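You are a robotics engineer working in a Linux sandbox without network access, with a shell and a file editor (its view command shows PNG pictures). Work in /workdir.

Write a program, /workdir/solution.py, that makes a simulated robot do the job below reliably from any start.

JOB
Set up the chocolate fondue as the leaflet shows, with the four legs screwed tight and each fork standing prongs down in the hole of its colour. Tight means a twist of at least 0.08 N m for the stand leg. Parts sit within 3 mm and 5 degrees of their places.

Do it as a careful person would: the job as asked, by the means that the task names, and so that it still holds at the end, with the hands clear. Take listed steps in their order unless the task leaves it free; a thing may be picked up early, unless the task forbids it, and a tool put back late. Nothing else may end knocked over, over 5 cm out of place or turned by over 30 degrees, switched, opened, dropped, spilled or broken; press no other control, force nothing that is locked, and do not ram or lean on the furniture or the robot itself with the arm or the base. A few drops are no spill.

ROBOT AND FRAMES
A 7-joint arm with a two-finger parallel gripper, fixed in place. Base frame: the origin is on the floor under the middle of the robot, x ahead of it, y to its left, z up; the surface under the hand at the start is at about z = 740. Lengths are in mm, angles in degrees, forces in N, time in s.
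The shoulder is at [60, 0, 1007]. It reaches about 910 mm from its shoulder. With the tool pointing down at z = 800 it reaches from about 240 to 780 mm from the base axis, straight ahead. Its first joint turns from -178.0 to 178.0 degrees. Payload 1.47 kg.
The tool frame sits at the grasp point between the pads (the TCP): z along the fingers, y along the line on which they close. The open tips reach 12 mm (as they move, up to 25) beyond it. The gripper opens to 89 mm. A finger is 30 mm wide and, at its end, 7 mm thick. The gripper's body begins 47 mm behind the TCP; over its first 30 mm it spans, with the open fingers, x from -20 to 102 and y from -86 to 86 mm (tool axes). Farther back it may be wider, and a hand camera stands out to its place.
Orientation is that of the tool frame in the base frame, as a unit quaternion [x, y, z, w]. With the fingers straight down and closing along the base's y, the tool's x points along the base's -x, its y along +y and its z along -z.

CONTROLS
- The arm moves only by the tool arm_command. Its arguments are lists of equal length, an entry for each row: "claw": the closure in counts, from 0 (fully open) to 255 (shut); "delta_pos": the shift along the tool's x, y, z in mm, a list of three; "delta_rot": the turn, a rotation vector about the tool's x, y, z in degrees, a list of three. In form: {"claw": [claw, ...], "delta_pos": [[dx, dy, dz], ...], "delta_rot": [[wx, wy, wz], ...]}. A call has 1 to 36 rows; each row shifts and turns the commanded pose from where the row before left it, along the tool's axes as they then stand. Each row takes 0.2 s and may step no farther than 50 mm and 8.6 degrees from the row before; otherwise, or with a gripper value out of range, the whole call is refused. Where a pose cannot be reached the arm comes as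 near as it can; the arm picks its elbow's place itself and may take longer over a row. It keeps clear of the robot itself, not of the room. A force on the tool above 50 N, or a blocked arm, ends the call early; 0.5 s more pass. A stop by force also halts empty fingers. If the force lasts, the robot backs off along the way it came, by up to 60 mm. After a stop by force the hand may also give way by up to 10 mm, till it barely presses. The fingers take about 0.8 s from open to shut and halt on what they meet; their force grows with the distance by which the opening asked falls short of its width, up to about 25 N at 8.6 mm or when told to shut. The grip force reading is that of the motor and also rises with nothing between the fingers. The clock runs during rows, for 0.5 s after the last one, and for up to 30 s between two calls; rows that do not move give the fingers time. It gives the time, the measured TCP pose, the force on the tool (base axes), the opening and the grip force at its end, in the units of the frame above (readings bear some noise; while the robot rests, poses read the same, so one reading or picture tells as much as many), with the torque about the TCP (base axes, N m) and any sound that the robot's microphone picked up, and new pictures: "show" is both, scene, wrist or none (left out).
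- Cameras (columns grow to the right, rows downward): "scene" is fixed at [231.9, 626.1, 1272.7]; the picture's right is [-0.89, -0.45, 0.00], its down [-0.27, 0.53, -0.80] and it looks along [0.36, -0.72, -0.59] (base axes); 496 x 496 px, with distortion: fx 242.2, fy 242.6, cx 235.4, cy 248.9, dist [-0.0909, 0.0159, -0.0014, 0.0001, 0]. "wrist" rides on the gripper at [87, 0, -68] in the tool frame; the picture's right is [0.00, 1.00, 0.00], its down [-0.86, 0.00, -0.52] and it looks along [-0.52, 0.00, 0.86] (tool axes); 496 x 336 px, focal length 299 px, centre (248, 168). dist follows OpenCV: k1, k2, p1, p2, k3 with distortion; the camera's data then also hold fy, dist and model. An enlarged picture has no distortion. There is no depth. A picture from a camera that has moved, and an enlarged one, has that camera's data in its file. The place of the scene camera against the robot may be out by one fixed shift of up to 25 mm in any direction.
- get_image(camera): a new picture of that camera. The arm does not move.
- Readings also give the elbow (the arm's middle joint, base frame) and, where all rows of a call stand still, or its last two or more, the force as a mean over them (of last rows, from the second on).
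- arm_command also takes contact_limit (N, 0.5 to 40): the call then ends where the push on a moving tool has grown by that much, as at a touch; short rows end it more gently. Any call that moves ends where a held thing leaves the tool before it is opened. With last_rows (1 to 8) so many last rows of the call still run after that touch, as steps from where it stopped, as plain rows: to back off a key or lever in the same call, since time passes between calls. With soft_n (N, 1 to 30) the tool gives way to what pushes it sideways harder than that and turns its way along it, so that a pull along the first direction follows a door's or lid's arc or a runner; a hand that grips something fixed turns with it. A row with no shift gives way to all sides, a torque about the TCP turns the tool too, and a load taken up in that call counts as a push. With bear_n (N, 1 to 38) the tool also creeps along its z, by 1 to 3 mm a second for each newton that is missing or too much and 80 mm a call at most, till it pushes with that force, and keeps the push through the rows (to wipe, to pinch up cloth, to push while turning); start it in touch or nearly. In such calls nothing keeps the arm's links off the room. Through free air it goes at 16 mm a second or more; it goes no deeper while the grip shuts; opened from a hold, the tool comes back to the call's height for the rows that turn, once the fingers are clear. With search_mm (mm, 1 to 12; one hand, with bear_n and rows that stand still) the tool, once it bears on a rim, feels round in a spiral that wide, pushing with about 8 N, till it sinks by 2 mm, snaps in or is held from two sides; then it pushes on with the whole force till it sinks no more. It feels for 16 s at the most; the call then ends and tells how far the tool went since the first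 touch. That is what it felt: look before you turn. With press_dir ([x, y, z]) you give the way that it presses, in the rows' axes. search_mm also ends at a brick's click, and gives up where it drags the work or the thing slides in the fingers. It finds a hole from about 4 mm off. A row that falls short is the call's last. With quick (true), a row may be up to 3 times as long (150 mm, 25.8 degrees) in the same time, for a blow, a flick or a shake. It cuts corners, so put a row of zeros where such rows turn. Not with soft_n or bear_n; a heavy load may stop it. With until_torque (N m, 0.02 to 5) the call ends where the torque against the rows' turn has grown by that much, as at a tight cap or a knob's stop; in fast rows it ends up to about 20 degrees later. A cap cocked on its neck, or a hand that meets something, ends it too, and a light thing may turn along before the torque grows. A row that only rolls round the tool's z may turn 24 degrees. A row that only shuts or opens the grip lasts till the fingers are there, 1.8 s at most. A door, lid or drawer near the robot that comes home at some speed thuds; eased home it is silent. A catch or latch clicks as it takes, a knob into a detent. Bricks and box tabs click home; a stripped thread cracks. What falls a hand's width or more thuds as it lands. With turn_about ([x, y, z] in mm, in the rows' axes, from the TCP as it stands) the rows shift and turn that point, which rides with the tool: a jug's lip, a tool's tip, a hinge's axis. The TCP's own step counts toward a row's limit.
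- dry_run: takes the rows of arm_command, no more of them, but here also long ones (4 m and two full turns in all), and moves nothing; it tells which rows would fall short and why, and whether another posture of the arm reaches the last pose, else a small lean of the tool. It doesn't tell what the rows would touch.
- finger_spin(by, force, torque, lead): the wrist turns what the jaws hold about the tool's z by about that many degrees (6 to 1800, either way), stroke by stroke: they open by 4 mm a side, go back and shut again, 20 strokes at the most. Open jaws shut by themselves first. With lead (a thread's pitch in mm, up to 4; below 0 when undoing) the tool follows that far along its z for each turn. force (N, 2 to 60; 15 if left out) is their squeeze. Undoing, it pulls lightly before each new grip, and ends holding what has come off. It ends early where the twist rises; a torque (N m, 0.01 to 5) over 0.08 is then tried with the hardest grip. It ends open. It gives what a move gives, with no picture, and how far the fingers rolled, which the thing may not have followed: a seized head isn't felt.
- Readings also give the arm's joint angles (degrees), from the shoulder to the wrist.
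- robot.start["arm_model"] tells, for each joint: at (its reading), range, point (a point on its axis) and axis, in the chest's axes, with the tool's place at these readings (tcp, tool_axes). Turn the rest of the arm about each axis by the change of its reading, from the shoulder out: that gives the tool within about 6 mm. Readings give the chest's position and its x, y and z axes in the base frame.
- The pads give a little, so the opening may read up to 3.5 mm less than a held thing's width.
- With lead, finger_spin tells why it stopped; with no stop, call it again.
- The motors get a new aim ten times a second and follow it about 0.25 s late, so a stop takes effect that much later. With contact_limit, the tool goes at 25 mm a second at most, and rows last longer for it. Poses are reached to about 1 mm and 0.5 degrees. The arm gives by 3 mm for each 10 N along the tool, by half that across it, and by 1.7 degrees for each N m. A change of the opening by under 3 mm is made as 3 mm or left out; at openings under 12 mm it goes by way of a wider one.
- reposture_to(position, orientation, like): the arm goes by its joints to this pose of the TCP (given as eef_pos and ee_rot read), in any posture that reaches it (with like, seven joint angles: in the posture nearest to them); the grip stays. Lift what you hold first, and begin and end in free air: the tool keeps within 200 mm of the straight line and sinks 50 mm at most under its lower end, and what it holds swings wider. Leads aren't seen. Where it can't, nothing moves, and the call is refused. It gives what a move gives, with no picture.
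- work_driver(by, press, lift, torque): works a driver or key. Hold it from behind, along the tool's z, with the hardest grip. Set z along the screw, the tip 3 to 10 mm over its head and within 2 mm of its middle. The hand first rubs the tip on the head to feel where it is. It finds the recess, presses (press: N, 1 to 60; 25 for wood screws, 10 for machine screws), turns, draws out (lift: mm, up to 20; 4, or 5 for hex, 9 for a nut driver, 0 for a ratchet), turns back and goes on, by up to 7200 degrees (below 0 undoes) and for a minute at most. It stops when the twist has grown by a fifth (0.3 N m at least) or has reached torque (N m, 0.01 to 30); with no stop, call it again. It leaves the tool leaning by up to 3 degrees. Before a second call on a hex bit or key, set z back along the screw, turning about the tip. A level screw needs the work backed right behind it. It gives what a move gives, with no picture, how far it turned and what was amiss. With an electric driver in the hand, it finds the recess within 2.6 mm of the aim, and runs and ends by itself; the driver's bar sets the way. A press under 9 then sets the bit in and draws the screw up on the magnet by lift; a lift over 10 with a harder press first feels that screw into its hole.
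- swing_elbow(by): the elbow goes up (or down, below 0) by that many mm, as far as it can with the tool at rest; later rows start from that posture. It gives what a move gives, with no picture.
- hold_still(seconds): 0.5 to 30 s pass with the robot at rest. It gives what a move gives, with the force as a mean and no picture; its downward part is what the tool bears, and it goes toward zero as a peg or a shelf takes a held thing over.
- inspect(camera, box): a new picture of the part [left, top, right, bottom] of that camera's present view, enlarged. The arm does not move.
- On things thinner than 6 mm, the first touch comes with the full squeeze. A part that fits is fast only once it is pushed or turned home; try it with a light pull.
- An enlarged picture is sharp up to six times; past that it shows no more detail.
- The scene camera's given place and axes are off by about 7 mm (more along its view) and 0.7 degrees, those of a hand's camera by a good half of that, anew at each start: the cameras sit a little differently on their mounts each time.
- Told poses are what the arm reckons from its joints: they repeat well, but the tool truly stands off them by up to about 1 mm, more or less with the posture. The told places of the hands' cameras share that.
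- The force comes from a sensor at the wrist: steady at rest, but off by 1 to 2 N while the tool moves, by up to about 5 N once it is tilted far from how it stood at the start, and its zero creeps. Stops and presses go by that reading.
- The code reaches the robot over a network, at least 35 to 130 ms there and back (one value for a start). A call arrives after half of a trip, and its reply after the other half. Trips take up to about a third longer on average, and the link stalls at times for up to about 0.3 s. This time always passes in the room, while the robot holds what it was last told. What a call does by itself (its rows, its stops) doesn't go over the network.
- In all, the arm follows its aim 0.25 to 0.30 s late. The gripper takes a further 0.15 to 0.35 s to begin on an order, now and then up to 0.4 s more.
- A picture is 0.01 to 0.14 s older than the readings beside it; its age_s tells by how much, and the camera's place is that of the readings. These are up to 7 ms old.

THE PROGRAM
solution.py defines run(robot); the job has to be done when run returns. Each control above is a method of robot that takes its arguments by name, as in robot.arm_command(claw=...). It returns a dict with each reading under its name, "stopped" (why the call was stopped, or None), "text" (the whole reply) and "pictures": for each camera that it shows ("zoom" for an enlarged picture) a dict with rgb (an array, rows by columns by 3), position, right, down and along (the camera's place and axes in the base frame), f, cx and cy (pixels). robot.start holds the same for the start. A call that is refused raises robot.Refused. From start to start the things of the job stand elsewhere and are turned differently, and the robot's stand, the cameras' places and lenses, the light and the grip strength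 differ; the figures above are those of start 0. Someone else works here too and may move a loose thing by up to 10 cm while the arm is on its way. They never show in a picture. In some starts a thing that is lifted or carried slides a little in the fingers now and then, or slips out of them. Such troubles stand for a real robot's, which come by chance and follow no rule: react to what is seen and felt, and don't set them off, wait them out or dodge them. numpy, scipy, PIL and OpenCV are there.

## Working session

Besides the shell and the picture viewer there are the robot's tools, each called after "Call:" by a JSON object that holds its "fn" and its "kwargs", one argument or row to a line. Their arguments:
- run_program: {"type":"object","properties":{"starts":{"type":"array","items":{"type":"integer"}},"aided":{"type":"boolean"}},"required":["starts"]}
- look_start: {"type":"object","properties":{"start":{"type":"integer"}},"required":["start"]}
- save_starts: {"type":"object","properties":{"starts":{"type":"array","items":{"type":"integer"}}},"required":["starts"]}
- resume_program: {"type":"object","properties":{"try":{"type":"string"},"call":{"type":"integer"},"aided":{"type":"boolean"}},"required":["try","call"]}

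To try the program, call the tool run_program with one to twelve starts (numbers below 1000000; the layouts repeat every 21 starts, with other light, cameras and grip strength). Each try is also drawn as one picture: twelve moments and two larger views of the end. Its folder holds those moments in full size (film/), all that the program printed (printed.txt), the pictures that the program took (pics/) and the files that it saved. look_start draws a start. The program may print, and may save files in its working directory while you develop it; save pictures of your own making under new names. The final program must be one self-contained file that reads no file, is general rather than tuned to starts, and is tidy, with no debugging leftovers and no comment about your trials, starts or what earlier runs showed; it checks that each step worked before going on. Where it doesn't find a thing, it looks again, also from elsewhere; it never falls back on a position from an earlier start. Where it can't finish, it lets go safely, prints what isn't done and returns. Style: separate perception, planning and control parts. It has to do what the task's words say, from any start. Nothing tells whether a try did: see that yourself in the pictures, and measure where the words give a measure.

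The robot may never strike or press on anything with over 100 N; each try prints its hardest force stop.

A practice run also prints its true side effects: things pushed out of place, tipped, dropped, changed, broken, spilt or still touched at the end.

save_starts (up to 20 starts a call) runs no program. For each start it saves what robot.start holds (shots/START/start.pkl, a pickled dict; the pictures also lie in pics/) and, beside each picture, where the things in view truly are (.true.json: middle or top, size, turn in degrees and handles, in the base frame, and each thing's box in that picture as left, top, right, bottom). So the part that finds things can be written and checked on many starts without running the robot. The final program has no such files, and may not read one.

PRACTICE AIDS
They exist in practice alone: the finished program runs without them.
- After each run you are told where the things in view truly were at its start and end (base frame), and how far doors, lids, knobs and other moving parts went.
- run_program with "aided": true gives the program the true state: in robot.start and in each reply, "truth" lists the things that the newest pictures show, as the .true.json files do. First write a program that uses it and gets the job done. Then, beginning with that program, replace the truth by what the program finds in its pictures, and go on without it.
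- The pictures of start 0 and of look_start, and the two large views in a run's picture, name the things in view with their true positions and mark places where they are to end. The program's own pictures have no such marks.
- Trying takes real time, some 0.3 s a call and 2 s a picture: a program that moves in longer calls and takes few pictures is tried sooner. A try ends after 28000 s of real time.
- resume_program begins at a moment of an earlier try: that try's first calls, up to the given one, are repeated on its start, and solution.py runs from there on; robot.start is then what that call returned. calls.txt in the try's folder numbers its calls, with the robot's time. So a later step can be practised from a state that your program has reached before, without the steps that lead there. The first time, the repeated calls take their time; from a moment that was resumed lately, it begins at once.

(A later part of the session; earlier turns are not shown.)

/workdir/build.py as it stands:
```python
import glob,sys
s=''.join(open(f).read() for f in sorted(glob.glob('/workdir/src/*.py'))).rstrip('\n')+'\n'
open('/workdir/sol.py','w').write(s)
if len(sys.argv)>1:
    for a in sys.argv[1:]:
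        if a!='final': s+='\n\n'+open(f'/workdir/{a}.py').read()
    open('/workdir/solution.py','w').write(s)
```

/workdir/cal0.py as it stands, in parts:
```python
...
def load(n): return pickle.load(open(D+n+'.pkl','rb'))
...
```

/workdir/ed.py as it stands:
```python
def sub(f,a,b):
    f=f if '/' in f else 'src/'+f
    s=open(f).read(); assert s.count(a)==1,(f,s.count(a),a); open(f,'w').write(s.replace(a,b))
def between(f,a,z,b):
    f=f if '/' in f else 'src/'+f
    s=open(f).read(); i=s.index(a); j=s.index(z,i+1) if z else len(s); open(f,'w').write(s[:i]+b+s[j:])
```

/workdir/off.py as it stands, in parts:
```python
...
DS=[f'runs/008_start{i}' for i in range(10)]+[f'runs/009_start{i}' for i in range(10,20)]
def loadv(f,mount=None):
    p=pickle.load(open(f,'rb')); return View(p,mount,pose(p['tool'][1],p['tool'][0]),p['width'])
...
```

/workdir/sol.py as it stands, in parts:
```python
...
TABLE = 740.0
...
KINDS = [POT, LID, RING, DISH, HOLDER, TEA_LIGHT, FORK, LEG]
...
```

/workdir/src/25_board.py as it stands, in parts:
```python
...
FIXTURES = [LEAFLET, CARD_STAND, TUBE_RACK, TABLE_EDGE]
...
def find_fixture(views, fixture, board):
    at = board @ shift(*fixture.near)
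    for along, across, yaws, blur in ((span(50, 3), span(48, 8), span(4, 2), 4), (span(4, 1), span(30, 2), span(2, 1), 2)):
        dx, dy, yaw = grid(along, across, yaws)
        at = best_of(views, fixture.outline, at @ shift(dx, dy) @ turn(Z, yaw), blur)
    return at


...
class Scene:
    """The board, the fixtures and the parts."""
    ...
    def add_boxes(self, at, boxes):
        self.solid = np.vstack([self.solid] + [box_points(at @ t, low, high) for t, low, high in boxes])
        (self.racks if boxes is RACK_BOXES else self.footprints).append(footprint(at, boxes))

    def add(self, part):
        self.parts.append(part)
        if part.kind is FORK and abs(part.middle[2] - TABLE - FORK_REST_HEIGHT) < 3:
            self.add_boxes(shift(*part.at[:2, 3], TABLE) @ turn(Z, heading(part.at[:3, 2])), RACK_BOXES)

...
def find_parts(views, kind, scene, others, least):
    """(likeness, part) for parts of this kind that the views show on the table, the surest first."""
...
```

```bash
cd /workdir; cat /tmp/a.txt /tmp/b.txt | sort -n; pgrep -f ksim
```

```text
0  leg:58:1 leg:45:3 leg:28:57:0 leg:53:57:2 der:30 ght:37 ing(6):8 pot:22 lid:15 ish:22w ish:20w ish:4 ? F0:71 F3:75 F4:77 F5:95 ? F2:75 rep 14 rows 2088 cpu 57
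1  leg:76:3 leg:93:0 leg:58:54:2 leg[G CAN'T BE REACHED] der:57 ght:39 ing(6):3 pot:32 lid:3 ish:20w ish:21w ish:6 ish:7 F0:90 F3:69 F4:73 F5:78 F1:72 F2:68 rep 10 rows 1403 cpu 43
2  leg:84:3 leg:38:0 leg:79:3 leg:36:42:0 der:34 ght:34 ing(7):9 pot:23 lid:2 ish:21w ish:21w ish:7 ? F0:70 F3:84 F4:78 F5:94 F1:88 F2:76 rep 15 rows 2006 cpu 51
3  leg:77:2 leg:63:2 leg:42:1 leg:32:56:2 der:34 ght:40 ing(6):10 pot:13 lid:9 ish:21w ish:22w ish:84 ? F0:73 F3:98 F4:80 F5:105 F1:150 F2:80 rep 12 rows 1980 cpu 50
4  leg:45:2 leg:40:1 leg:104:2 leg:66:17:13:3 der:35 ght:35 ing(6):4 pot:46 lid:3 ish:26w ish:22w ish:5 ? F0:75 F3:80 F4:76 F5:87 F1:92 F2:73 rep 11 rows 2013 cpu 65
5  leg:26:0 leg:36:3 leg:50:2 leg[G CAN'T BE REACHED] der:32 ght:35 ing(6):5 pot:22 lid:5 ish:22w ish:21w ish:5 ish:3 F0:71 F3:88 F4:70 F5:100 F1:117 F2:80 rep 5 rows 1354 cpu 53
6  leg:40:2 leg:26:2 leg:144:41[DOWN AS IT IS HELD] leg:47:15:2 der:29 ? ing(7):3 pot:47 lid:8 ish:25w ish:20w ish:4 ish:5 F0:67 F3:77 F4:71 F5:75 F1:77 F2:71 rep 5 rows 1468 cpu 56
7  leg:45:2 leg:48:2 leg:44:1 leg:34:59:3 der:31 ght:39 ing(7):7 pot:16 lid:4 ish:20w ish:19w ish:6 ish:18 F0:69 F3:105 F4:79 F5:119 F1:159 F2:81 rep 17 rows 2038 cpu 73
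8  leg:39:1 leg:17:2 leg:45:2 leg:43:2 der:32 ght:36 ing(6):4 pot:23 lid:4 ish:22w ish:22w ish:6 ish:5 F0:74 F3:91 F4:79 F5:109 F1:124 F2:74 rep 14 rows 1968 cpu 52
9  leg:43:1 leg:47:3 leg:27:41:0 leg:63:2 der:29 ght:47 ing(7):2 pot:42 lid:4 ish:22w ish:21w ish:3 ish:6 F0:71 F3:80 F4:77 F5:87 F1:94 F2:74 rep 12 rows 2055 cpu 49
10  leg:41:2 leg:2 leg:16:2 leg:51:48:3 der:31 ght:43 ing(5):3 pot:34 lid:14 ish:28w ish:22w ish:6 ish:6 F0:77 F3:78 F4:75 F5:82 F1:93 F2:73 rep 10 rows 1993 cpu 39
11  leg:40:3 leg:56:1 leg:56:0 leg:73:1 der:29 ght:41 ing(6):3 pot:20 lid:15 ish:23w ish:21w ish:6 ish:3 F0:70 F3:93 F4:78 F5:123 F1:166 F2:74 rep 11 rows 1966 cpu 44
12  leg:37[DOWN AS IT IS HELD] leg:121:3 leg:44:56:0 leg:136:22:2 der:30 ght:34 ing(7):9 pot:23 lid:11 ish:20w ish:20w ish:8 ? F0:70 F3:77 F4:75 F5:73 F1:78 F2:74 rep 12 rows 1890 cpu 43
13  leg:55:2 leg:44:1 leg:49:15:50:3 leg:88:50:2 der:32 ght:34 ing(6):7 pot:23 lid:3 ish:21w ish:22w ish:5 ? F0:75 F3:77 F4:73 F5:86 F1:78 F2:75 rep 15 rows 2208 cpu 72
14  leg:41:2 leg:45:1 leg:50:48:1 leg:109:48:0 der:29 ght:34 ing(6):3 pot:22 lid:2 ish:25w ish:21w ish:6 ish:4 F0:68 F3:85 F4:73 F5:96 F1:88 F2:75 rep 13 rows 2191 cpu 63
15  leg:45:2 leg:70:1 leg:28:54:0 leg:45:51:3 der:30 ght:39 ing(6):8 pot:23 lid:7 ish:21w ish:21w ish:5 ish:6 F0:79 F3:98 F4:74 F5:103 F1:118 F2:75 rep 15 rows 2132 cpu 56
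16  leg:30:1 leg:45:2 leg:38:0 leg[G CAN'T BE REACHED] der:28 ght:35 ing(7):4 pot:124 lid:3 ish:26w ish:28w ish:5 ish:6 F0:69 F3:74 F4:73 F5:74 F1:75 F2:72 rep 8 rows 1400 cpu 48
17  leg:32:2 leg:26:58:2 leg:7:14:2 leg:62:1 der:29 ? ing(6):7 pot:23 lid:4 ish:27w ish:21w ish:5 ? F0:75 F3:75 F4:71 F5:74 F1:76 F2:73 rep 14 rows 2047 cpu 58
18  leg:37:2 leg:59:55:1 leg:27:42:1 leg:37:42:2 ? ght:35 ing(7):7 pot:23 lid:16 ish:20w ish:20w ish:152:5 ? F0:76 F3:91 F4:79 F5:103 F1:114 F2:74 rep 14 rows 2141 cpu 61
```

Call:
{"fn": "run_program", "kwargs": {
  "starts": [0,10,1,3,5,2,4,6],
  "aided": true
}}

```text
start 0: the program ran to its end; ended at 75 s after 51 calls; force stops 0; side effects: none; picture: runs/014_start0/film.png
truly, at the start (base frame, mm): fondue board middle [635.0, -20.0, 782.0], turned -90.0 degrees; tea light holder middle [471.0, 9.0, 748.0], turned 108.0 degrees; tea light middle [447.0, 95.0, 749.0], turned 156.0 degrees; pot ring middle [458.0, -300.0, 747.0], turned -59.0 degrees; fondue pot middle [665.0, -318.0, 771.0], turned 0.0 degrees; fondue pot lid middle [415.0, -127.0, 760.0], turned 171.0 degrees; dipping dish middle [371.0, 141.0, 756.0], turned 14.0 degrees; dipping dish middle [386.0, 432.0, 756.0], turned 86.0 degrees; dipping dish middle [492.0, 262.0, 756.0], turned -96.0 degrees; dipping dish middle [494.0, 344.0, 756.0], turned 156.0 degrees; fondue fork middle [656.0, 272.0, 764.0], turned -92.0 degrees; fondue fork middle [659.0, 386.0, 764.0], turned -92.0 degrees; fondue fork middle [653.0, 196.0, 764.0], turned -92.0 degrees; fondue fork middle [657.0, 310.0, 764.0], turned -92.0 degrees; fondue fork middle [654.0, 234.0, 764.0], turned -92.0 degrees; fondue fork middle [658.0, 348.0, 764.0], turned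 -92.0 degrees
truly, at the end (base frame, mm): fondue board middle [635.0, -20.0, 782.0], turned -90.0 degrees; tea light holder middle [471.0, 9.0, 748.0], turned 108.0 degrees; tea light middle [447.0, 95.0, 749.0], turned 156.0 degrees; pot ring middle [458.0, -300.0, 747.0], turned -59.0 degrees; fondue pot middle [665.0, -318.0, 771.0], turned 0.0 degrees; fondue pot lid middle [415.0, -127.0, 760.0], turned 171.0 degrees; dipping dish middle [371.0, 141.0, 756.0], turned 14.0 degrees; dipping dish middle [386.0, 432.0, 756.0], turned 86.0 degrees; dipping dish middle [492.0, 262.0, 756.0], turned -96.0 degrees; dipping dish middle [494.0, 344.0, 756.0], turned 156.0 degrees; fondue fork middle [656.0, 272.0, 764.0], turned -92.0 degrees; fondue fork middle [659.0, 386.0, 764.0], turned -92.0 degrees; fondue fork middle [653.0, 196.0, 764.0], turned -92.0 degrees; fondue fork middle [657.0, 310.0, 764.0], turned -92.0 degrees; fondue fork middle [654.0, 234.0, 764.0], turned -92.0 degrees; fondue fork middle [658.0, 348.0, 764.0], turned -92.0 degrees

start 10: the program ran to its end; ended at 89 s after 56 calls; force stops 0; side effects: none; picture: runs/014_start10/film.png
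truly, at the start (base frame, mm): fondue board middle [498.0, 400.0, 782.0], turned -45.0 degrees; tea light holder middle [359.0, 337.0, 748.0], turned -120.0 degrees; tea light middle [426.0, 283.0, 749.0], turned -50.0 degrees; pot ring middle [546.0, 28.0, 747.0], turned 142.0 degrees; fondue pot middle [781.0, 228.0, 771.0], turned 18.0 degrees; fondue pot lid middle [400.0, 139.0, 760.0], turned 178.0 degrees; dipping dish middle [272.0, 275.0, 756.0], turned 180.0 degrees; dipping dish middle [247.0, 427.0, 756.0], turned 7.0 degrees; dipping dish middle [117.0, 466.0, 756.0], turned 163.0 degrees; dipping dish middle [40.0, 559.0, 756.0], turned 167.0 degrees; fondue fork middle [258.0, 622.0, 764.0], turned -35.0 degrees; fondue fork middle [165.0, 688.0, 764.0], turned -35.0 degrees; fondue fork middle [320.0, 579.0, 764.0], turned -35.0 degrees; fondue fork middle [227.0, 644.0, 764.0], turned -35.0 degrees; fondue fork middle [289.0, 600.0, 764.0], turned -35.0 degrees; fondue fork middle [196.0, 666.0, 764.0], turned -35.0 degrees
truly, at the end (base frame, mm): fondue board middle [498.0, 400.0, 782.0], turned -45.0 degrees; tea light holder middle [359.0, 337.0, 748.0], turned -120.0 degrees; tea light middle [426.0, 283.0, 749.0], turned -50.0 degrees; fondue pot middle [781.0, 228.0, 771.0], turned 18.0 degrees; fondue pot lid middle [400.0, 139.0, 760.0], turned 178.0 degrees; dipping dish middle [272.0, 275.0, 756.0], turned 180.0 degrees; dipping dish middle [247.0, 427.0, 756.0], turned 7.0 degrees; dipping dish middle [117.0, 466.0, 756.0], turned 163.0 degrees; dipping dish middle [40.0, 559.0, 756.0], turned 167.0 degrees; fondue fork middle [258.0, 622.0, 764.0], turned -35.0 degrees; fondue fork middle [165.0, 688.0, 764.0], turned -35.0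 degrees; fondue fork middle [320.0, 579.0, 764.0], turned -35.0 degrees; fondue fork middle [227.0, 644.0, 764.0], turned -35.0 degrees; fondue fork middle [289.0, 600.0, 764.0], turned -35.0 degrees; fondue fork middle [196.0, 666.0, 764.0], turned -35.0 degrees; stand leg middle [770.0, 67.0, 749.0], turned -179.0 degrees

start 1: the program ran to its end; ended at 85 s after 54 calls; force stops 0; side effects: none; picture: runs/014_start1/film.png
truly, at the start (base frame, mm): fondue board middle [538.0, 344.0, 782.0], turned -46.0 degrees; tea light holder middle [357.0, 166.0, 748.0], turned 67.0 degrees; tea light middle [270.0, 250.0, 749.0], turned 145.0 degrees; pot ring middle [591.0, -7.0, 747.0], turned 36.0 degrees; fondue pot middle [799.0, 185.0, 771.0], turned 140.0 degrees; fondue pot lid middle [477.0, 128.0, 760.0], turned -54.0 degrees; dipping dish middle [375.0, 274.0, 756.0], turned -170.0 degrees; dipping dish middle [312.0, 342.0, 756.0], turned 36.0 degrees; dipping dish middle [223.0, 470.0, 756.0], turned 80.0 degrees; dipping dish middle [102.0, 461.0, 756.0], turned 131.0 degrees; fondue fork middle [341.0, 555.0, 764.0], turned -43.0 degrees; fondue fork middle [257.0, 633.0, 764.0], turned -43.0 degrees; fondue fork middle [397.0, 504.0, 764.0], turned -43.0 degrees; fondue fork middle [313.0, 581.0, 764.0], turned -43.0 degrees; fondue fork middle [369.0, 530.0, 764.0], turned -43.0 degrees; fondue fork middle [285.0, 607.0, 764.0], turned -43.0 degrees
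truly, at the end (base frame, mm): fondue board middle [538.0, 344.0, 782.0], turned -46.0 degrees; tea light holder middle [357.0, 166.0, 748.0], turned 67.0 degrees; tea light middle [270.0, 250.0, 749.0], turned 145.0 degrees; pot ring middle [591.0, -7.0, 747.0], turned 36.0 degrees; fondue pot middle [799.0, 185.0, 771.0], turned 140.0 degrees; fondue pot lid middle [477.0, 128.0, 760.0], turned -54.0 degrees; dipping dish middle [375.0, 274.0, 756.0], turned -170.0 degrees; dipping dish middle [312.0, 342.0, 756.0], turned 36.0 degrees; dipping dish middle [223.0, 470.0, 756.0], turned 80.0 degrees; dipping dish middle [102.0, 461.0, 756.0], turned 131.0 degrees; fondue fork middle [341.0, 555.0, 764.0], turned -43.0 degrees; fondue fork middle [257.0, 633.0, 764.0], turned -43.0 degrees; fondue fork middle [397.0, 504.0, 764.0], turned -43.0 degrees; fondue fork middle [313.0, 581.0, 764.0], turned -43.0 degrees; fondue fork middle [369.0, 530.0, 764.0], turned -43.0 degrees; fondue fork middle [285.0, 607.0, 764.0], turned -43.0 degrees

start 3: the program ran to its end; ended at 82 s after 51 calls; force stops 0; side effects: none; picture: runs/014_start3/film.png
truly, at the start (base frame, mm): fondue board middle [633.0, 187.0, 782.0], turned -92.0 degrees; tea light holder middle [482.0, 188.0, 748.0], turned -167.0 degrees; tea light middle [375.0, 215.0, 749.0], turned -68.0 degrees; pot ring middle [407.0, -135.0, 747.0], turned 12.0 degrees; fondue pot middle [745.0, -117.0, 771.0], turned -65.0 degrees; fondue pot lid middle [443.0, 49.0, 760.0], turned -165.0 degrees; dipping dish middle [480.0, 310.0, 756.0], turned 143.0 degrees; dipping dish middle [383.0, 368.0, 756.0], turned 179.0 degrees; dipping dish middle [371.0, 485.0, 756.0], turned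 168.0 degrees; dipping dish middle [693.0, 539.0, 756.0], turned 107.0 degrees; fondue fork middle [546.0, 499.0, 764.0], turned -79.0 degrees; fondue fork middle [524.0, 611.0, 764.0], turned -79.0 degrees; fondue fork middle [560.0, 425.0, 764.0], turned -79.0 degrees; fondue fork middle [538.0, 537.0, 764.0], turned -79.0 degrees; fondue fork middle [553.0, 462.0, 764.0], turned -79.0 degrees; fondue fork middle [531.0, 574.0, 764.0], turned -79.0 degrees
truly, at the end (base frame, mm): fondue board middle [633.0, 187.0, 782.0], turned -92.0 degrees; tea light holder middle [482.0, 188.0, 748.0], turned -167.0 degrees; tea light middle [375.0, 215.0, 749.0], turned -68.0 degrees; pot ring middle [407.0, -135.0, 747.0], turned 12.0 degrees; fondue pot middle [745.0, -117.0, 771.0], turned -65.0 degrees; fondue pot lid middle [443.0, 49.0, 760.0], turned -165.0 degrees; dipping dish middle [480.0, 310.0, 756.0], turned 143.0 degrees; dipping dish middle [383.0, 368.0, 756.0], turned 179.0 degrees; dipping dish middle [371.0, 485.0, 756.0], turned 168.0 degrees; dipping dish middle [693.0, 539.0, 756.0], turned 107.0 degrees; fondue fork middle [546.0, 499.0, 764.0], turned -79.0 degrees; fondue fork middle [524.0, 611.0, 764.0], turned -79.0 degrees; fondue fork middle [560.0, 425.0, 764.0], turned -79.0 degrees; fondue fork middle [538.0, 537.0, 764.0], turned -79.0 degrees; fondue fork middle [553.0, 462.0, 764.0], turned -79.0 degrees; fondue fork middle [531.0, 574.0, 764.0], turned -79.0 degrees

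start 5: the program ran to its end; ended at 83 s after 52 calls; force stops 0; side effects: none; picture: runs/014_start5/film.png
truly, at the start (base frame, mm): fondue board middle [417.0, 506.0, 782.0], turned -46.0 degrees; tea light holder middle [345.0, 386.0, 748.0], turned -45.0 degrees; tea light middle [66.0, 446.0, 749.0], turned 144.0 degrees; pot ring middle [425.0, 160.0, 747.0], turned 126.0 degrees; fondue pot middle [627.0, 317.0, 771.0], turned 36.0 degrees; fondue pot lid middle [294.0, 241.0, 760.0], turned 136.0 degrees; dipping dish middle [200.0, 382.0, 756.0], turned 77.0 degrees; dipping dish middle [-99.0, 637.0, 756.0], turned 6.0 degrees; dipping dish middle [97.0, 525.0, 756.0], turned -153.0 degrees; dipping dish middle [-1.0, 576.0, 756.0], turned 141.0 degrees; fondue fork middle [161.0, 666.0, 764.0], turned -50.0 degrees; fondue fork middle [87.0, 753.0, 764.0], turned -50.0 degrees; fondue fork middle [210.0, 608.0, 764.0], turned -50.0 degrees; fondue fork middle [136.0, 695.0, 764.0], turned -50.0 degrees; fondue fork middle [185.0, 637.0, 764.0], turned -50.0 degrees; fondue fork middle [112.0, 724.0, 764.0], turned -50.0 degrees
truly, at the end (base frame, mm): fondue board middle [417.0, 506.0, 782.0], turned -46.0 degrees; tea light holder middle [345.0, 386.0, 748.0], turned -45.0 degrees; tea light middle [66.0, 446.0, 749.0], turned 144.0 degrees; pot ring middle [425.0, 160.0, 747.0], turned 126.0 degrees; fondue pot middle [627.0, 317.0, 771.0], turned 36.0 degrees; fondue pot lid middle [294.0, 241.0, 760.0], turned 136.0 degrees; dipping dish middle [200.0, 382.0, 756.0], turned 77.0 degrees; dipping dish middle [-99.0, 637.0, 756.0], turned 6.0 degrees; dipping dish middle [97.0, 525.0, 756.0], turned -153.0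 degrees; dipping dish middle [-1.0, 576.0, 756.0], turned 141.0 degrees; fondue fork middle [161.0, 666.0, 764.0], turned -50.0 degrees; fondue fork middle [87.0, 753.0, 764.0], turned -50.0 degrees; fondue fork middle [210.0, 608.0, 764.0], turned -50.0 degrees; fondue fork middle [136.0, 695.0, 764.0], turned -50.0 degrees; fondue fork middle [185.0, 637.0, 764.0], turned -50.0 degrees; fondue fork middle [112.0, 724.0, 764.0], turned -50.0 degrees

start 2: the program ran to its end; ended at 86 s after 53 calls; force stops 0; side effects: none; picture: runs/014_start2/film.png
truly, at the start (base frame, mm): fondue board middle [654.0, 31.0, 782.0], turned -91.0 degrees; tea light holder middle [379.0, 26.0, 748.0], turned 50.0 degrees; tea light middle [493.0, 223.0, 749.0], turned 105.0 degrees; pot ring middle [404.0, -263.0, 747.0], turned -110.0 degrees; fondue pot middle [691.0, -259.0, 771.0], turned 130.0 degrees; fondue pot lid middle [423.0, -98.0, 760.0], turned -174.0 degrees; dipping dish middle [360.0, 358.0, 756.0], turned 139.0 degrees; dipping dish middle [469.0, 42.0, 756.0], turned -47.0 degrees; dipping dish middle [455.0, 302.0, 756.0], turned 165.0 degrees; dipping dish middle [428.0, 515.0, 756.0], turned -96.0 degrees; fondue fork middle [637.0, 354.0, 764.0], turned -84.0 degrees; fondue fork middle [626.0, 468.0, 764.0], turned -84.0 degrees; fondue fork middle [645.0, 278.0, 764.0], turned -84.0 degrees; fondue fork middle [634.0, 392.0, 764.0], turned -84.0 degrees; fondue fork middle [641.0, 316.0, 764.0], turned -84.0 degrees; fondue fork middle [630.0, 430.0, 764.0], turned -84.0 degrees
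truly, at the end (base frame, mm): fondue board middle [654.0, 31.0, 782.0], turned -91.0 degrees; tea light holder middle [379.0, 26.0, 748.0], turned 50.0 degrees; tea light middle [493.0, 223.0, 749.0], turned 105.0 degrees; pot ring middle [404.0, -263.0, 747.0], turned -110.0 degrees; fondue pot middle [691.0, -259.0, 771.0], turned 130.0 degrees; fondue pot lid middle [423.0, -98.0, 760.0], turned -174.0 degrees; dipping dish middle [360.0, 358.0, 756.0], turned 139.0 degrees; dipping dish middle [469.0, 42.0, 756.0], turned -47.0 degrees; dipping dish middle [455.0, 302.0, 756.0], turned 165.0 degrees; dipping dish middle [428.0, 515.0, 756.0], turned -96.0 degrees; fondue fork middle [637.0, 354.0, 764.0], turned -84.0 degrees; fondue fork middle [626.0, 468.0, 764.0], turned -84.0 degrees; fondue fork middle [645.0, 278.0, 764.0], turned -84.0 degrees; fondue fork middle [634.0, 392.0, 764.0], turned -84.0 degrees; fondue fork middle [641.0, 316.0, 764.0], turned -84.0 degrees; fondue fork middle [630.0, 430.0, 764.0], turned -84.0 degrees

start 4: the program ran to its end; ended at 91 s after 56 calls; force stops 0; side effects: none; picture: runs/014_start4/film.png
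truly, at the start (base frame, mm): fondue board middle [498.0, 400.0, 782.0], turned -45.0 degrees; tea light holder middle [336.0, 182.0, 748.0], turned -144.0 degrees; tea light middle [306.0, 361.0, 749.0], turned -124.0 degrees; pot ring middle [593.0, 118.0, 747.0], turned -55.0 degrees; fondue pot middle [805.0, 249.0, 771.0], turned 78.0 degrees; fondue pot lid middle [467.0, 191.0, 760.0], turned -135.0 degrees; dipping dish middle [205.0, 384.0, 756.0], turned 120.0 degrees; dipping dish middle [365.0, 301.0, 756.0], turned 148.0 degrees; dipping dish middle [189.0, 482.0, 756.0], turned -51.0 degrees; dipping dish middle [75.0, 481.0, 756.0], turned 144.0 degrees; fondue fork middle [287.0, 627.0, 764.0], turned -49.0 degrees; fondue fork middle [212.0, 713.0, 764.0], turned -49.0 degrees; fondue fork middle [337.0, 569.0, 764.0], turned -49.0 degrees; fondue fork middle [262.0, 655.0, 764.0], turned -49.0 degrees; fondue fork middle [312.0, 598.0, 764.0], turned -49.0 degrees; fondue fork middle [237.0, 684.0, 764.0], turned -49.0 degrees
truly, at the end (base frame, mm): fondue board middle [498.0, 400.0, 782.0], turned -45.0 degrees; tea light holder middle [336.0, 182.0, 748.0], turned -144.0 degrees; tea light middle [306.0, 361.0, 749.0], turned -124.0 degrees; pot ring middle [593.0, 118.0, 747.0], turned -55.0 degrees; fondue pot middle [805.0, 249.0, 771.0], turned 78.0 degrees; fondue pot lid middle [467.0, 191.0, 760.0], turned -135.0 degrees; dipping dish middle [205.0, 384.0, 756.0], turned 120.0 degrees; dipping dish middle [365.0, 301.0, 756.0], turned 148.0 degrees; dipping dish middle [189.0, 482.0, 756.0], turned -51.0 degrees; dipping dish middle [75.0, 481.0, 756.0], turned 144.0 degrees; fondue fork middle [287.0, 627.0, 764.0], turned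 -49.0 degrees; fondue fork middle [212.0, 713.0, 764.0], turned -49.0 degrees; fondue fork middle [337.0, 569.0, 764.0], turned -49.0 degrees; fondue fork middle [262.0, 655.0, 764.0], turned -49.0 degrees; fondue fork middle [312.0, 598.0, 764.0], turned -49.0 degrees; fondue fork middle [237.0, 684.0, 764.0], turned -49.0 degrees

start 6: the program ran to its end; ended at 85 s after 52 calls; force stops 0; side effects: none; picture: runs/014_start6/film.png
truly, at the start (base frame, mm): fondue board middle [463.0, 435.0, 782.0], turned -45.0 degrees; tea light holder middle [308.0, 395.0, 748.0], turned 54.0 degrees; tea light middle [154.0, 349.0, 749.0], turned 102.0 degrees; pot ring middle [530.0, 92.0, 747.0], turned 53.0 degrees; fondue pot middle [755.0, 317.0, 771.0], turned 15.0 degrees; fondue pot lid middle [385.0, 204.0, 760.0], turned -133.0 degrees; dipping dish middle [33.0, 495.0, 756.0], turned 77.0 degrees; dipping dish middle [175.0, 475.0, 756.0], turned -58.0 degrees; dipping dish middle [270.0, 303.0, 756.0], turned -178.0 degrees; dipping dish middle [-26.0, 582.0, 756.0], turned -93.0 degrees; fondue fork middle [214.0, 620.0, 764.0], turned -31.0 degrees; fondue fork middle [116.0, 679.0, 764.0], turned -31.0 degrees; fondue fork middle [279.0, 581.0, 764.0], turned -31.0 degrees; fondue fork middle [181.0, 640.0, 764.0], turned -31.0 degrees; fondue fork middle [246.0, 600.0, 764.0], turned -31.0 degrees; fondue fork middle [149.0, 659.0, 764.0], turned -31.0 degrees
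truly, at the end (base frame, mm): fondue board middle [463.0, 435.0, 782.0], turned -45.0 degrees; tea light holder middle [308.0, 395.0, 748.0], turned 54.0 degrees; tea light middle [154.0, 349.0, 749.0], turned 102.0 degrees; pot ring middle [530.0, 92.0, 747.0], turned 53.0 degrees; fondue pot middle [755.0, 317.0, 771.0], turned 15.0 degrees; fondue pot lid middle [385.0, 204.0, 760.0], turned -133.0 degrees; dipping dish middle [33.0, 495.0, 756.0], turned 77.0 degrees; dipping dish middle [175.0, 475.0, 756.0], turned -58.0 degrees; dipping dish middle [270.0, 303.0, 756.0], turned -178.0 degrees; dipping dish middle [-26.0, 582.0, 756.0], turned -93.0 degrees; fondue fork middle [214.0, 620.0, 764.0], turned -31.0 degrees; fondue fork middle [116.0, 679.0, 764.0], turned -31.0 degrees; fondue fork middle [279.0, 581.0, 764.0], turned -31.0 degrees; fondue fork middle [181.0, 640.0, 764.0], turned -31.0 degrees; fondue fork middle [246.0, 600.0, 764.0], turned -31.0 degrees; fondue fork middle [149.0, 659.0, 764.0], turned -31.0 degrees
```

```bash
cd /workdir; tail -18 runs/014_start0/log.txt
```

```text
   2    4.9 reposture True [ 590.8    0.  1117.6] [-0.  0.  0. -0.  0.  0.  0.]
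  51   75.3 CRASH sureness > least and possible(part) and not any(overlap(part, other) for _, other in kept):
                            ~~~~~~~~^^^^^^
  File "solution.py", line 1010, in possible
    free = all(scene.is_open(spot, 14, racks=spot[2] < TABLE + FORK_REST_HEIGHT - 3 or kind is not FORK) for spot in spots)
  File "solution.py", line 1010, in <genexpr>
    free = all(scene.is_open(spot, 14, racks=spot[2] < TABLE + FORK_REST_HEIGHT - 3 or kind is not FORK) for spot in spots)
               ~~~~~~~~~~~~~^^^^^^^^^^^^^^^^^^^^^^^^^^^^^^^^^^^^^^^^^^^^^^^^^^^^^^^^^^^^^^^^^^^^^^^^^^^^
  File "solution.py", line 989, in is_open
    for back, (low, high) in [footprint(self.board, BOARD_BOXES)] + self.footprints + self.racks * racks:
                                                                                      ~~~~~~~~~~~^~~~~~~
TypeError: can't multiply sequence by non-int of type 'numpy.bool'

  51   75.3 END {'back left leg': 'not begun', 'back right leg': 'not begun', 'front left leg': 'not begun', 'front right leg': 'not begun', 'tea light holder': 'not begun', 'tea light': 'not begun', 'ring': 'not begun', 'pot': 'not begun', 'lid': 'not begun', 'back left dish': 'not begun', 'back right dish': 'not begun', 'front left dish': 'not begun', 'front right dish': 'not begun', 'inner left fork': 'not begun', 'inner right fork': 'not begun', 'middle right fork': 'not begun', 'outer right fork': 'not begun', 'middle left fork': 'not begun', 'outer left fork': 'not begun'} cpu 7
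```

```bash
cd /workdir; python3 - <<'E'
from ed import *
sub('25_board.py',"self.footprints + self.racks * racks:","self.footprints + (self.racks if racks else []):")
E
python3 build.py dev e4; cat t5.py; cat > t18.py <<'E'
from off import *
import sys
cal=pickle.load(open('cal.pkl','rb'))
for i in map(int,sys.argv[1:]):
    d=DS[i]; m,B=cal[d]; B=B.copy(); B[2,3]=TABLE; V=[loadv(f,m) for f in sorted(glob.glob(d+'/s?.pkl'))]; S=Scene(B); t0=time.time()
    for f in FIXTURES: S.add_boxes(find_fixture(V,f,B),f.boxes)
    line=''
    for k in KINDS:
        r=find_parts(V,k,S,S.parts,0.15)[:k.count+3]; line+=' %s:'%k.name[-3:]+','.join('%d'%(100*s) for s,p in r)
        for s,p in r[:k.count]:
            if s>.3: S.add(p)
    print(i,line,'%.0fs'%(time.time()-t0),flush=True)
E
export OMP_NUM_THREADS=1; python3 t18.py 0 1 2 & python3 t18.py 10 11 12; wait
```

```text
from off import *
import sys
cal=pickle.load(open('cal.pkl','rb'))
names={'pot':'fondue pot','lid':'fondue pot lid','ring':'pot ring','dish':'dipping dish','tea light holder':'tea light holder','tea light':'tea light','fork':'fondue fork','leg':'stand leg'}
res={}
for d in DS[int(sys.argv[1]):int(sys.argv[2])]:
    m,B=cal[d]; V=[loadv(f,m) for f in sorted(glob.glob(d+'/s?.pkl'))]; T=truth(d); t0=time.time(); line=d[-2:]
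    res[d]={}; S=Scene(B)
    for f in FIXTURES:
        a=find_fixture(V,f,B); S.add_boxes(a,f.boxes); line+=' %d,%d'%tuple((inverse(B)@a)[:2,3])
    t1=time.time()
    for k in KINDS:
        c=find_parts(V,k,S,S.parts,0.12)
        S.parts+=[p for p in c[:k.count] if p.sureness>.35]
        if k is FORK:
            for p in c[:6]: S.add_rack(p)
        res[d][k.name]=[(p.sureness,p.at) for p in c]
        tt=[np.array(t['centre'][:2]) for t in T if t['name']==names[k.name]]
        tag=lambda p:'' if k is LEG or min([np.linalg.norm(p.middle[:2]-t) for t in tt]+[99])<5 else 'x'
        line+=' |'+k.name[-3:]+' '+' '.join('%d%s'%(100*p.sureness,tag(p)) for p in c[:k.count+1])
    print(line,'%.0f+%.0fs'%(t1-t0,time.time()-t1),flush=True)
pickle.dump(res,open(f'found{sys.argv[1]}.pkl','wb'))
0  pot:67 lid:56 ing:56,21,16 ish:67,62,53,17 der:62,19 ght:88,16 ork:62,60,60,60,58,57,51,33,32 leg:48,40,34,32,27,21,20 24s
10  pot:65 lid:68 ing:58,18,16 ish:72,71,70,67 der:60,23,21,18 ght:87 ork:66,65,65,63,62,43,32,24,21 leg:51,44,42,37,25,21,18 34s
1  pot:64 lid:76 ing:58,20,18 ish:76,76,74,69,23,18,17 der:64,17 ght:84,31,27,23 ork:71,64,64,63,63,61,61,61,47 leg:52,42,41,39,24,22,21 31s
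11  pot:70 lid:67 ing:59,19,18,15 ish:68,65,63,62,18 der:59,20 ght:86 ork:67,65,64,63,62,60,56,33,27 leg:50,44,38,34,24,21,17 34s
2  pot:69 lid: ing:55,20,17,15 ish:68,68,60,19,15 der:58,21,17 ght:85,19,19,18 ork:66,65,64,63,61,60,39,31,23 leg:53,45,42,24,24,19,16 24s
12  pot:66,20 lid:58 ing:52,21,15 ish:69,68,63 der:61,24,22,21 ght:78,21,15 ork:65,64,63,55,43,41,37,33,27 leg:43,42,36,30,29,26,24 23s
```

Call:
{"fn": "run_program", "kwargs": {
  "starts": [10,1,2],
  "aided": true
}}

```text
start 10: the program ran to its end; ended at 256 s after 109 calls; force stops 0; side effects: none; picture: runs/015_start10/film.png
truly, at the start (base frame, mm): fondue board middle [498.0, 400.0, 782.0], turned -45.0 degrees; tea light holder middle [359.0, 337.0, 748.0], turned -120.0 degrees; tea light middle [426.0, 283.0, 749.0], turned -50.0 degrees; pot ring middle [546.0, 28.0, 747.0], turned 142.0 degrees; fondue pot middle [781.0, 228.0, 771.0], turned 18.0 degrees; fondue pot lid middle [400.0, 139.0, 760.0], turned 178.0 degrees; dipping dish middle [272.0, 275.0, 756.0], turned 180.0 degrees; dipping dish middle [247.0, 427.0, 756.0], turned 7.0 degrees; dipping dish middle [117.0, 466.0, 756.0], turned 163.0 degrees; dipping dish middle [40.0, 559.0, 756.0], turned 167.0 degrees; fondue fork middle [258.0, 622.0, 764.0], turned -35.0 degrees; fondue fork middle [165.0, 688.0, 764.0], turned -35.0 degrees; fondue fork middle [320.0, 579.0, 764.0], turned -35.0 degrees; fondue fork middle [227.0, 644.0, 764.0], turned -35.0 degrees; fondue fork middle [289.0, 600.0, 764.0], turned -35.0 degrees; fondue fork middle [196.0, 666.0, 764.0], turned -35.0 degrees
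truly, at the end (base frame, mm): fondue board middle [497.0, 399.0, 782.0], turned -45.0 degrees; tea light holder middle [359.0, 337.0, 748.0], turned -120.0 degrees; tea light middle [426.0, 283.0, 749.0], turned -50.0 degrees; pot ring middle [546.0, 28.0, 747.0], turned 142.0 degrees; fondue pot middle [781.0, 228.0, 771.0], turned 18.0 degrees; fondue pot lid middle [400.0, 139.0, 760.0], turned 178.0 degrees; dipping dish middle [272.0, 275.0, 756.0], turned 180.0 degrees; dipping dish middle [247.0, 427.0, 756.0], turned 7.0 degrees; dipping dish middle [117.0, 466.0, 756.0], turned 163.0 degrees; dipping dish middle [40.0, 559.0, 756.0], turned 167.0 degrees; fondue fork middle [258.0, 622.0, 764.0], turned -35.0 degrees; fondue fork middle [165.0, 688.0, 764.0], turned -35.0 degrees; fondue fork middle [320.0, 579.0, 764.0], turned -35.0 degrees; fondue fork middle [227.0, 644.0, 764.0], turned -35.0 degrees; fondue fork middle [289.0, 600.0, 764.0], turned -35.0 degrees; fondue fork middle [196.0, 666.0, 764.0], turned -35.0 degrees

start 1: the program ran to its end; ended at 538 s after 383 calls; force stops 0; side effects: none; picture: runs/015_start1/film.png
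truly, at the start (base frame, mm): fondue board middle [538.0, 344.0, 782.0], turned -46.0 degrees; tea light holder middle [357.0, 166.0, 748.0], turned 67.0 degrees; tea light middle [270.0, 250.0, 749.0], turned 145.0 degrees; pot ring middle [591.0, -7.0, 747.0], turned 36.0 degrees; fondue pot middle [799.0, 185.0, 771.0], turned 140.0 degrees; fondue pot lid middle [477.0, 128.0, 760.0], turned -54.0 degrees; dipping dish middle [375.0, 274.0, 756.0], turned -170.0 degrees; dipping dish middle [312.0, 342.0, 756.0], turned 36.0 degrees; dipping dish middle [223.0, 470.0, 756.0], turned 80.0 degrees; dipping dish middle [102.0, 461.0, 756.0], turned 131.0 degrees; fondue fork middle [341.0, 555.0, 764.0], turned -43.0 degrees; fondue fork middle [257.0, 633.0, 764.0], turned -43.0 degrees; fondue fork middle [397.0, 504.0, 764.0], turned -43.0 degrees; fondue fork middle [313.0, 581.0, 764.0], turned -43.0 degrees; fondue fork middle [369.0, 530.0, 764.0], turned -43.0 degrees; fondue fork middle [285.0, 607.0, 764.0], turned -43.0 degrees
truly, at the end (base frame, mm): fondue board middle [538.0, 344.0, 782.0], turned -46.0 degrees; tea light holder middle [537.0, 343.0, 764.0], turned 66.0 degrees; tea light middle [538.0, 343.0, 772.0], turned 146.0 degrees; pot ring middle [591.0, -7.0, 747.0], turned 36.0 degrees; fondue pot middle [799.0, 185.0, 771.0], turned 140.0 degrees; fondue pot lid middle [477.0, 128.0, 760.0], turned -54.0 degrees; dipping dish middle [462.0, 446.0, 772.0], turned -171.0 degrees; dipping dish middle [637.0, 266.0, 772.0], turned 2.0 degrees; dipping dish middle [589.0, 216.0, 772.0], turned 37.0 degrees; dipping dish middle [412.0, 397.0, 772.0], turned 100.0 degrees; fondue fork middle [341.0, 555.0, 764.0], turned -43.0 degrees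; fondue fork middle [257.0, 633.0, 764.0], turned -43.0 degrees; fondue fork middle [397.0, 504.0, 764.0], turned -43.0 degrees; fondue fork middle [313.0, 581.0, 764.0], turned -43.0 degrees; fondue fork middle [369.0, 530.0, 764.0], turned -43.0 degrees; fondue fork middle [285.0, 607.0, 764.0], turned -43.0 degrees

start 2: the program ran to its end; ended at 370 s after 242 calls; force stops 0; side effects: fondue fork white is still touched; picture: runs/015_start2/film.png
truly, at the start (base frame, mm): fondue board middle [654.0, 31.0, 782.0], turned -91.0 degrees; tea light holder middle [379.0, 26.0, 748.0], turned 50.0 degrees; tea light middle [493.0, 223.0, 749.0], turned 105.0 degrees; pot ring middle [404.0, -263.0, 747.0], turned -110.0 degrees; fondue pot middle [691.0, -259.0, 771.0], turned 130.0 degrees; fondue pot lid middle [423.0, -98.0, 760.0], turned -174.0 degrees; dipping dish middle [360.0, 358.0, 756.0], turned 139.0 degrees; dipping dish middle [469.0, 42.0, 756.0], turned -47.0 degrees; dipping dish middle [455.0, 302.0, 756.0], turned 165.0 degrees; dipping dish middle [428.0, 515.0, 756.0], turned -96.0 degrees; fondue fork middle [637.0, 354.0, 764.0], turned -84.0 degrees; fondue fork middle [626.0, 468.0, 764.0], turned -84.0 degrees; fondue fork middle [645.0, 278.0, 764.0], turned -84.0 degrees; fondue fork middle [634.0, 392.0, 764.0], turned -84.0 degrees; fondue fork middle [641.0, 316.0, 764.0], turned -84.0 degrees; fondue fork middle [630.0, 430.0, 764.0], turned -84.0 degrees
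truly, at the end (base frame, mm): fondue board middle [654.0, 31.0, 782.0], turned -91.0 degrees; tea light holder middle [379.0, 26.0, 748.0], turned 50.0 degrees; tea light middle [493.0, 223.0, 749.0], turned 105.0 degrees; pot ring middle [404.0, -263.0, 747.0], turned -110.0 degrees; fondue pot middle [691.0, -259.0, 771.0], turned 130.0 degrees; fondue pot lid middle [423.0, -98.0, 760.0], turned -174.0 degrees; dipping dish middle [360.0, 358.0, 756.0], turned 139.0 degrees; dipping dish middle [469.0, 42.0, 756.0], turned -47.0 degrees; dipping dish middle [455.0, 302.0, 756.0], turned 165.0 degrees; dipping dish middle [428.0, 515.0, 756.0], turned -96.0 degrees; fondue fork middle [637.0, 354.0, 764.0], turned -84.0 degrees; fondue fork middle [626.0, 467.0, 764.0], turned -84.0 degrees; fondue fork middle [728.0, 114.0, 849.0], turned -141.0 degrees; fondue fork middle [728.0, -56.0, 849.0], turned -138.0 degrees; fondue fork middle [724.0, -93.0, 921.0], turned -19.0 degrees; fondue fork middle [630.0, 429.0, 764.0], turned -84.0 degrees
solution.py:362: RuntimeWarning: invalid value encountered in scalar divide
  return total / np.maximum(count, least * len(outline.rows))
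```

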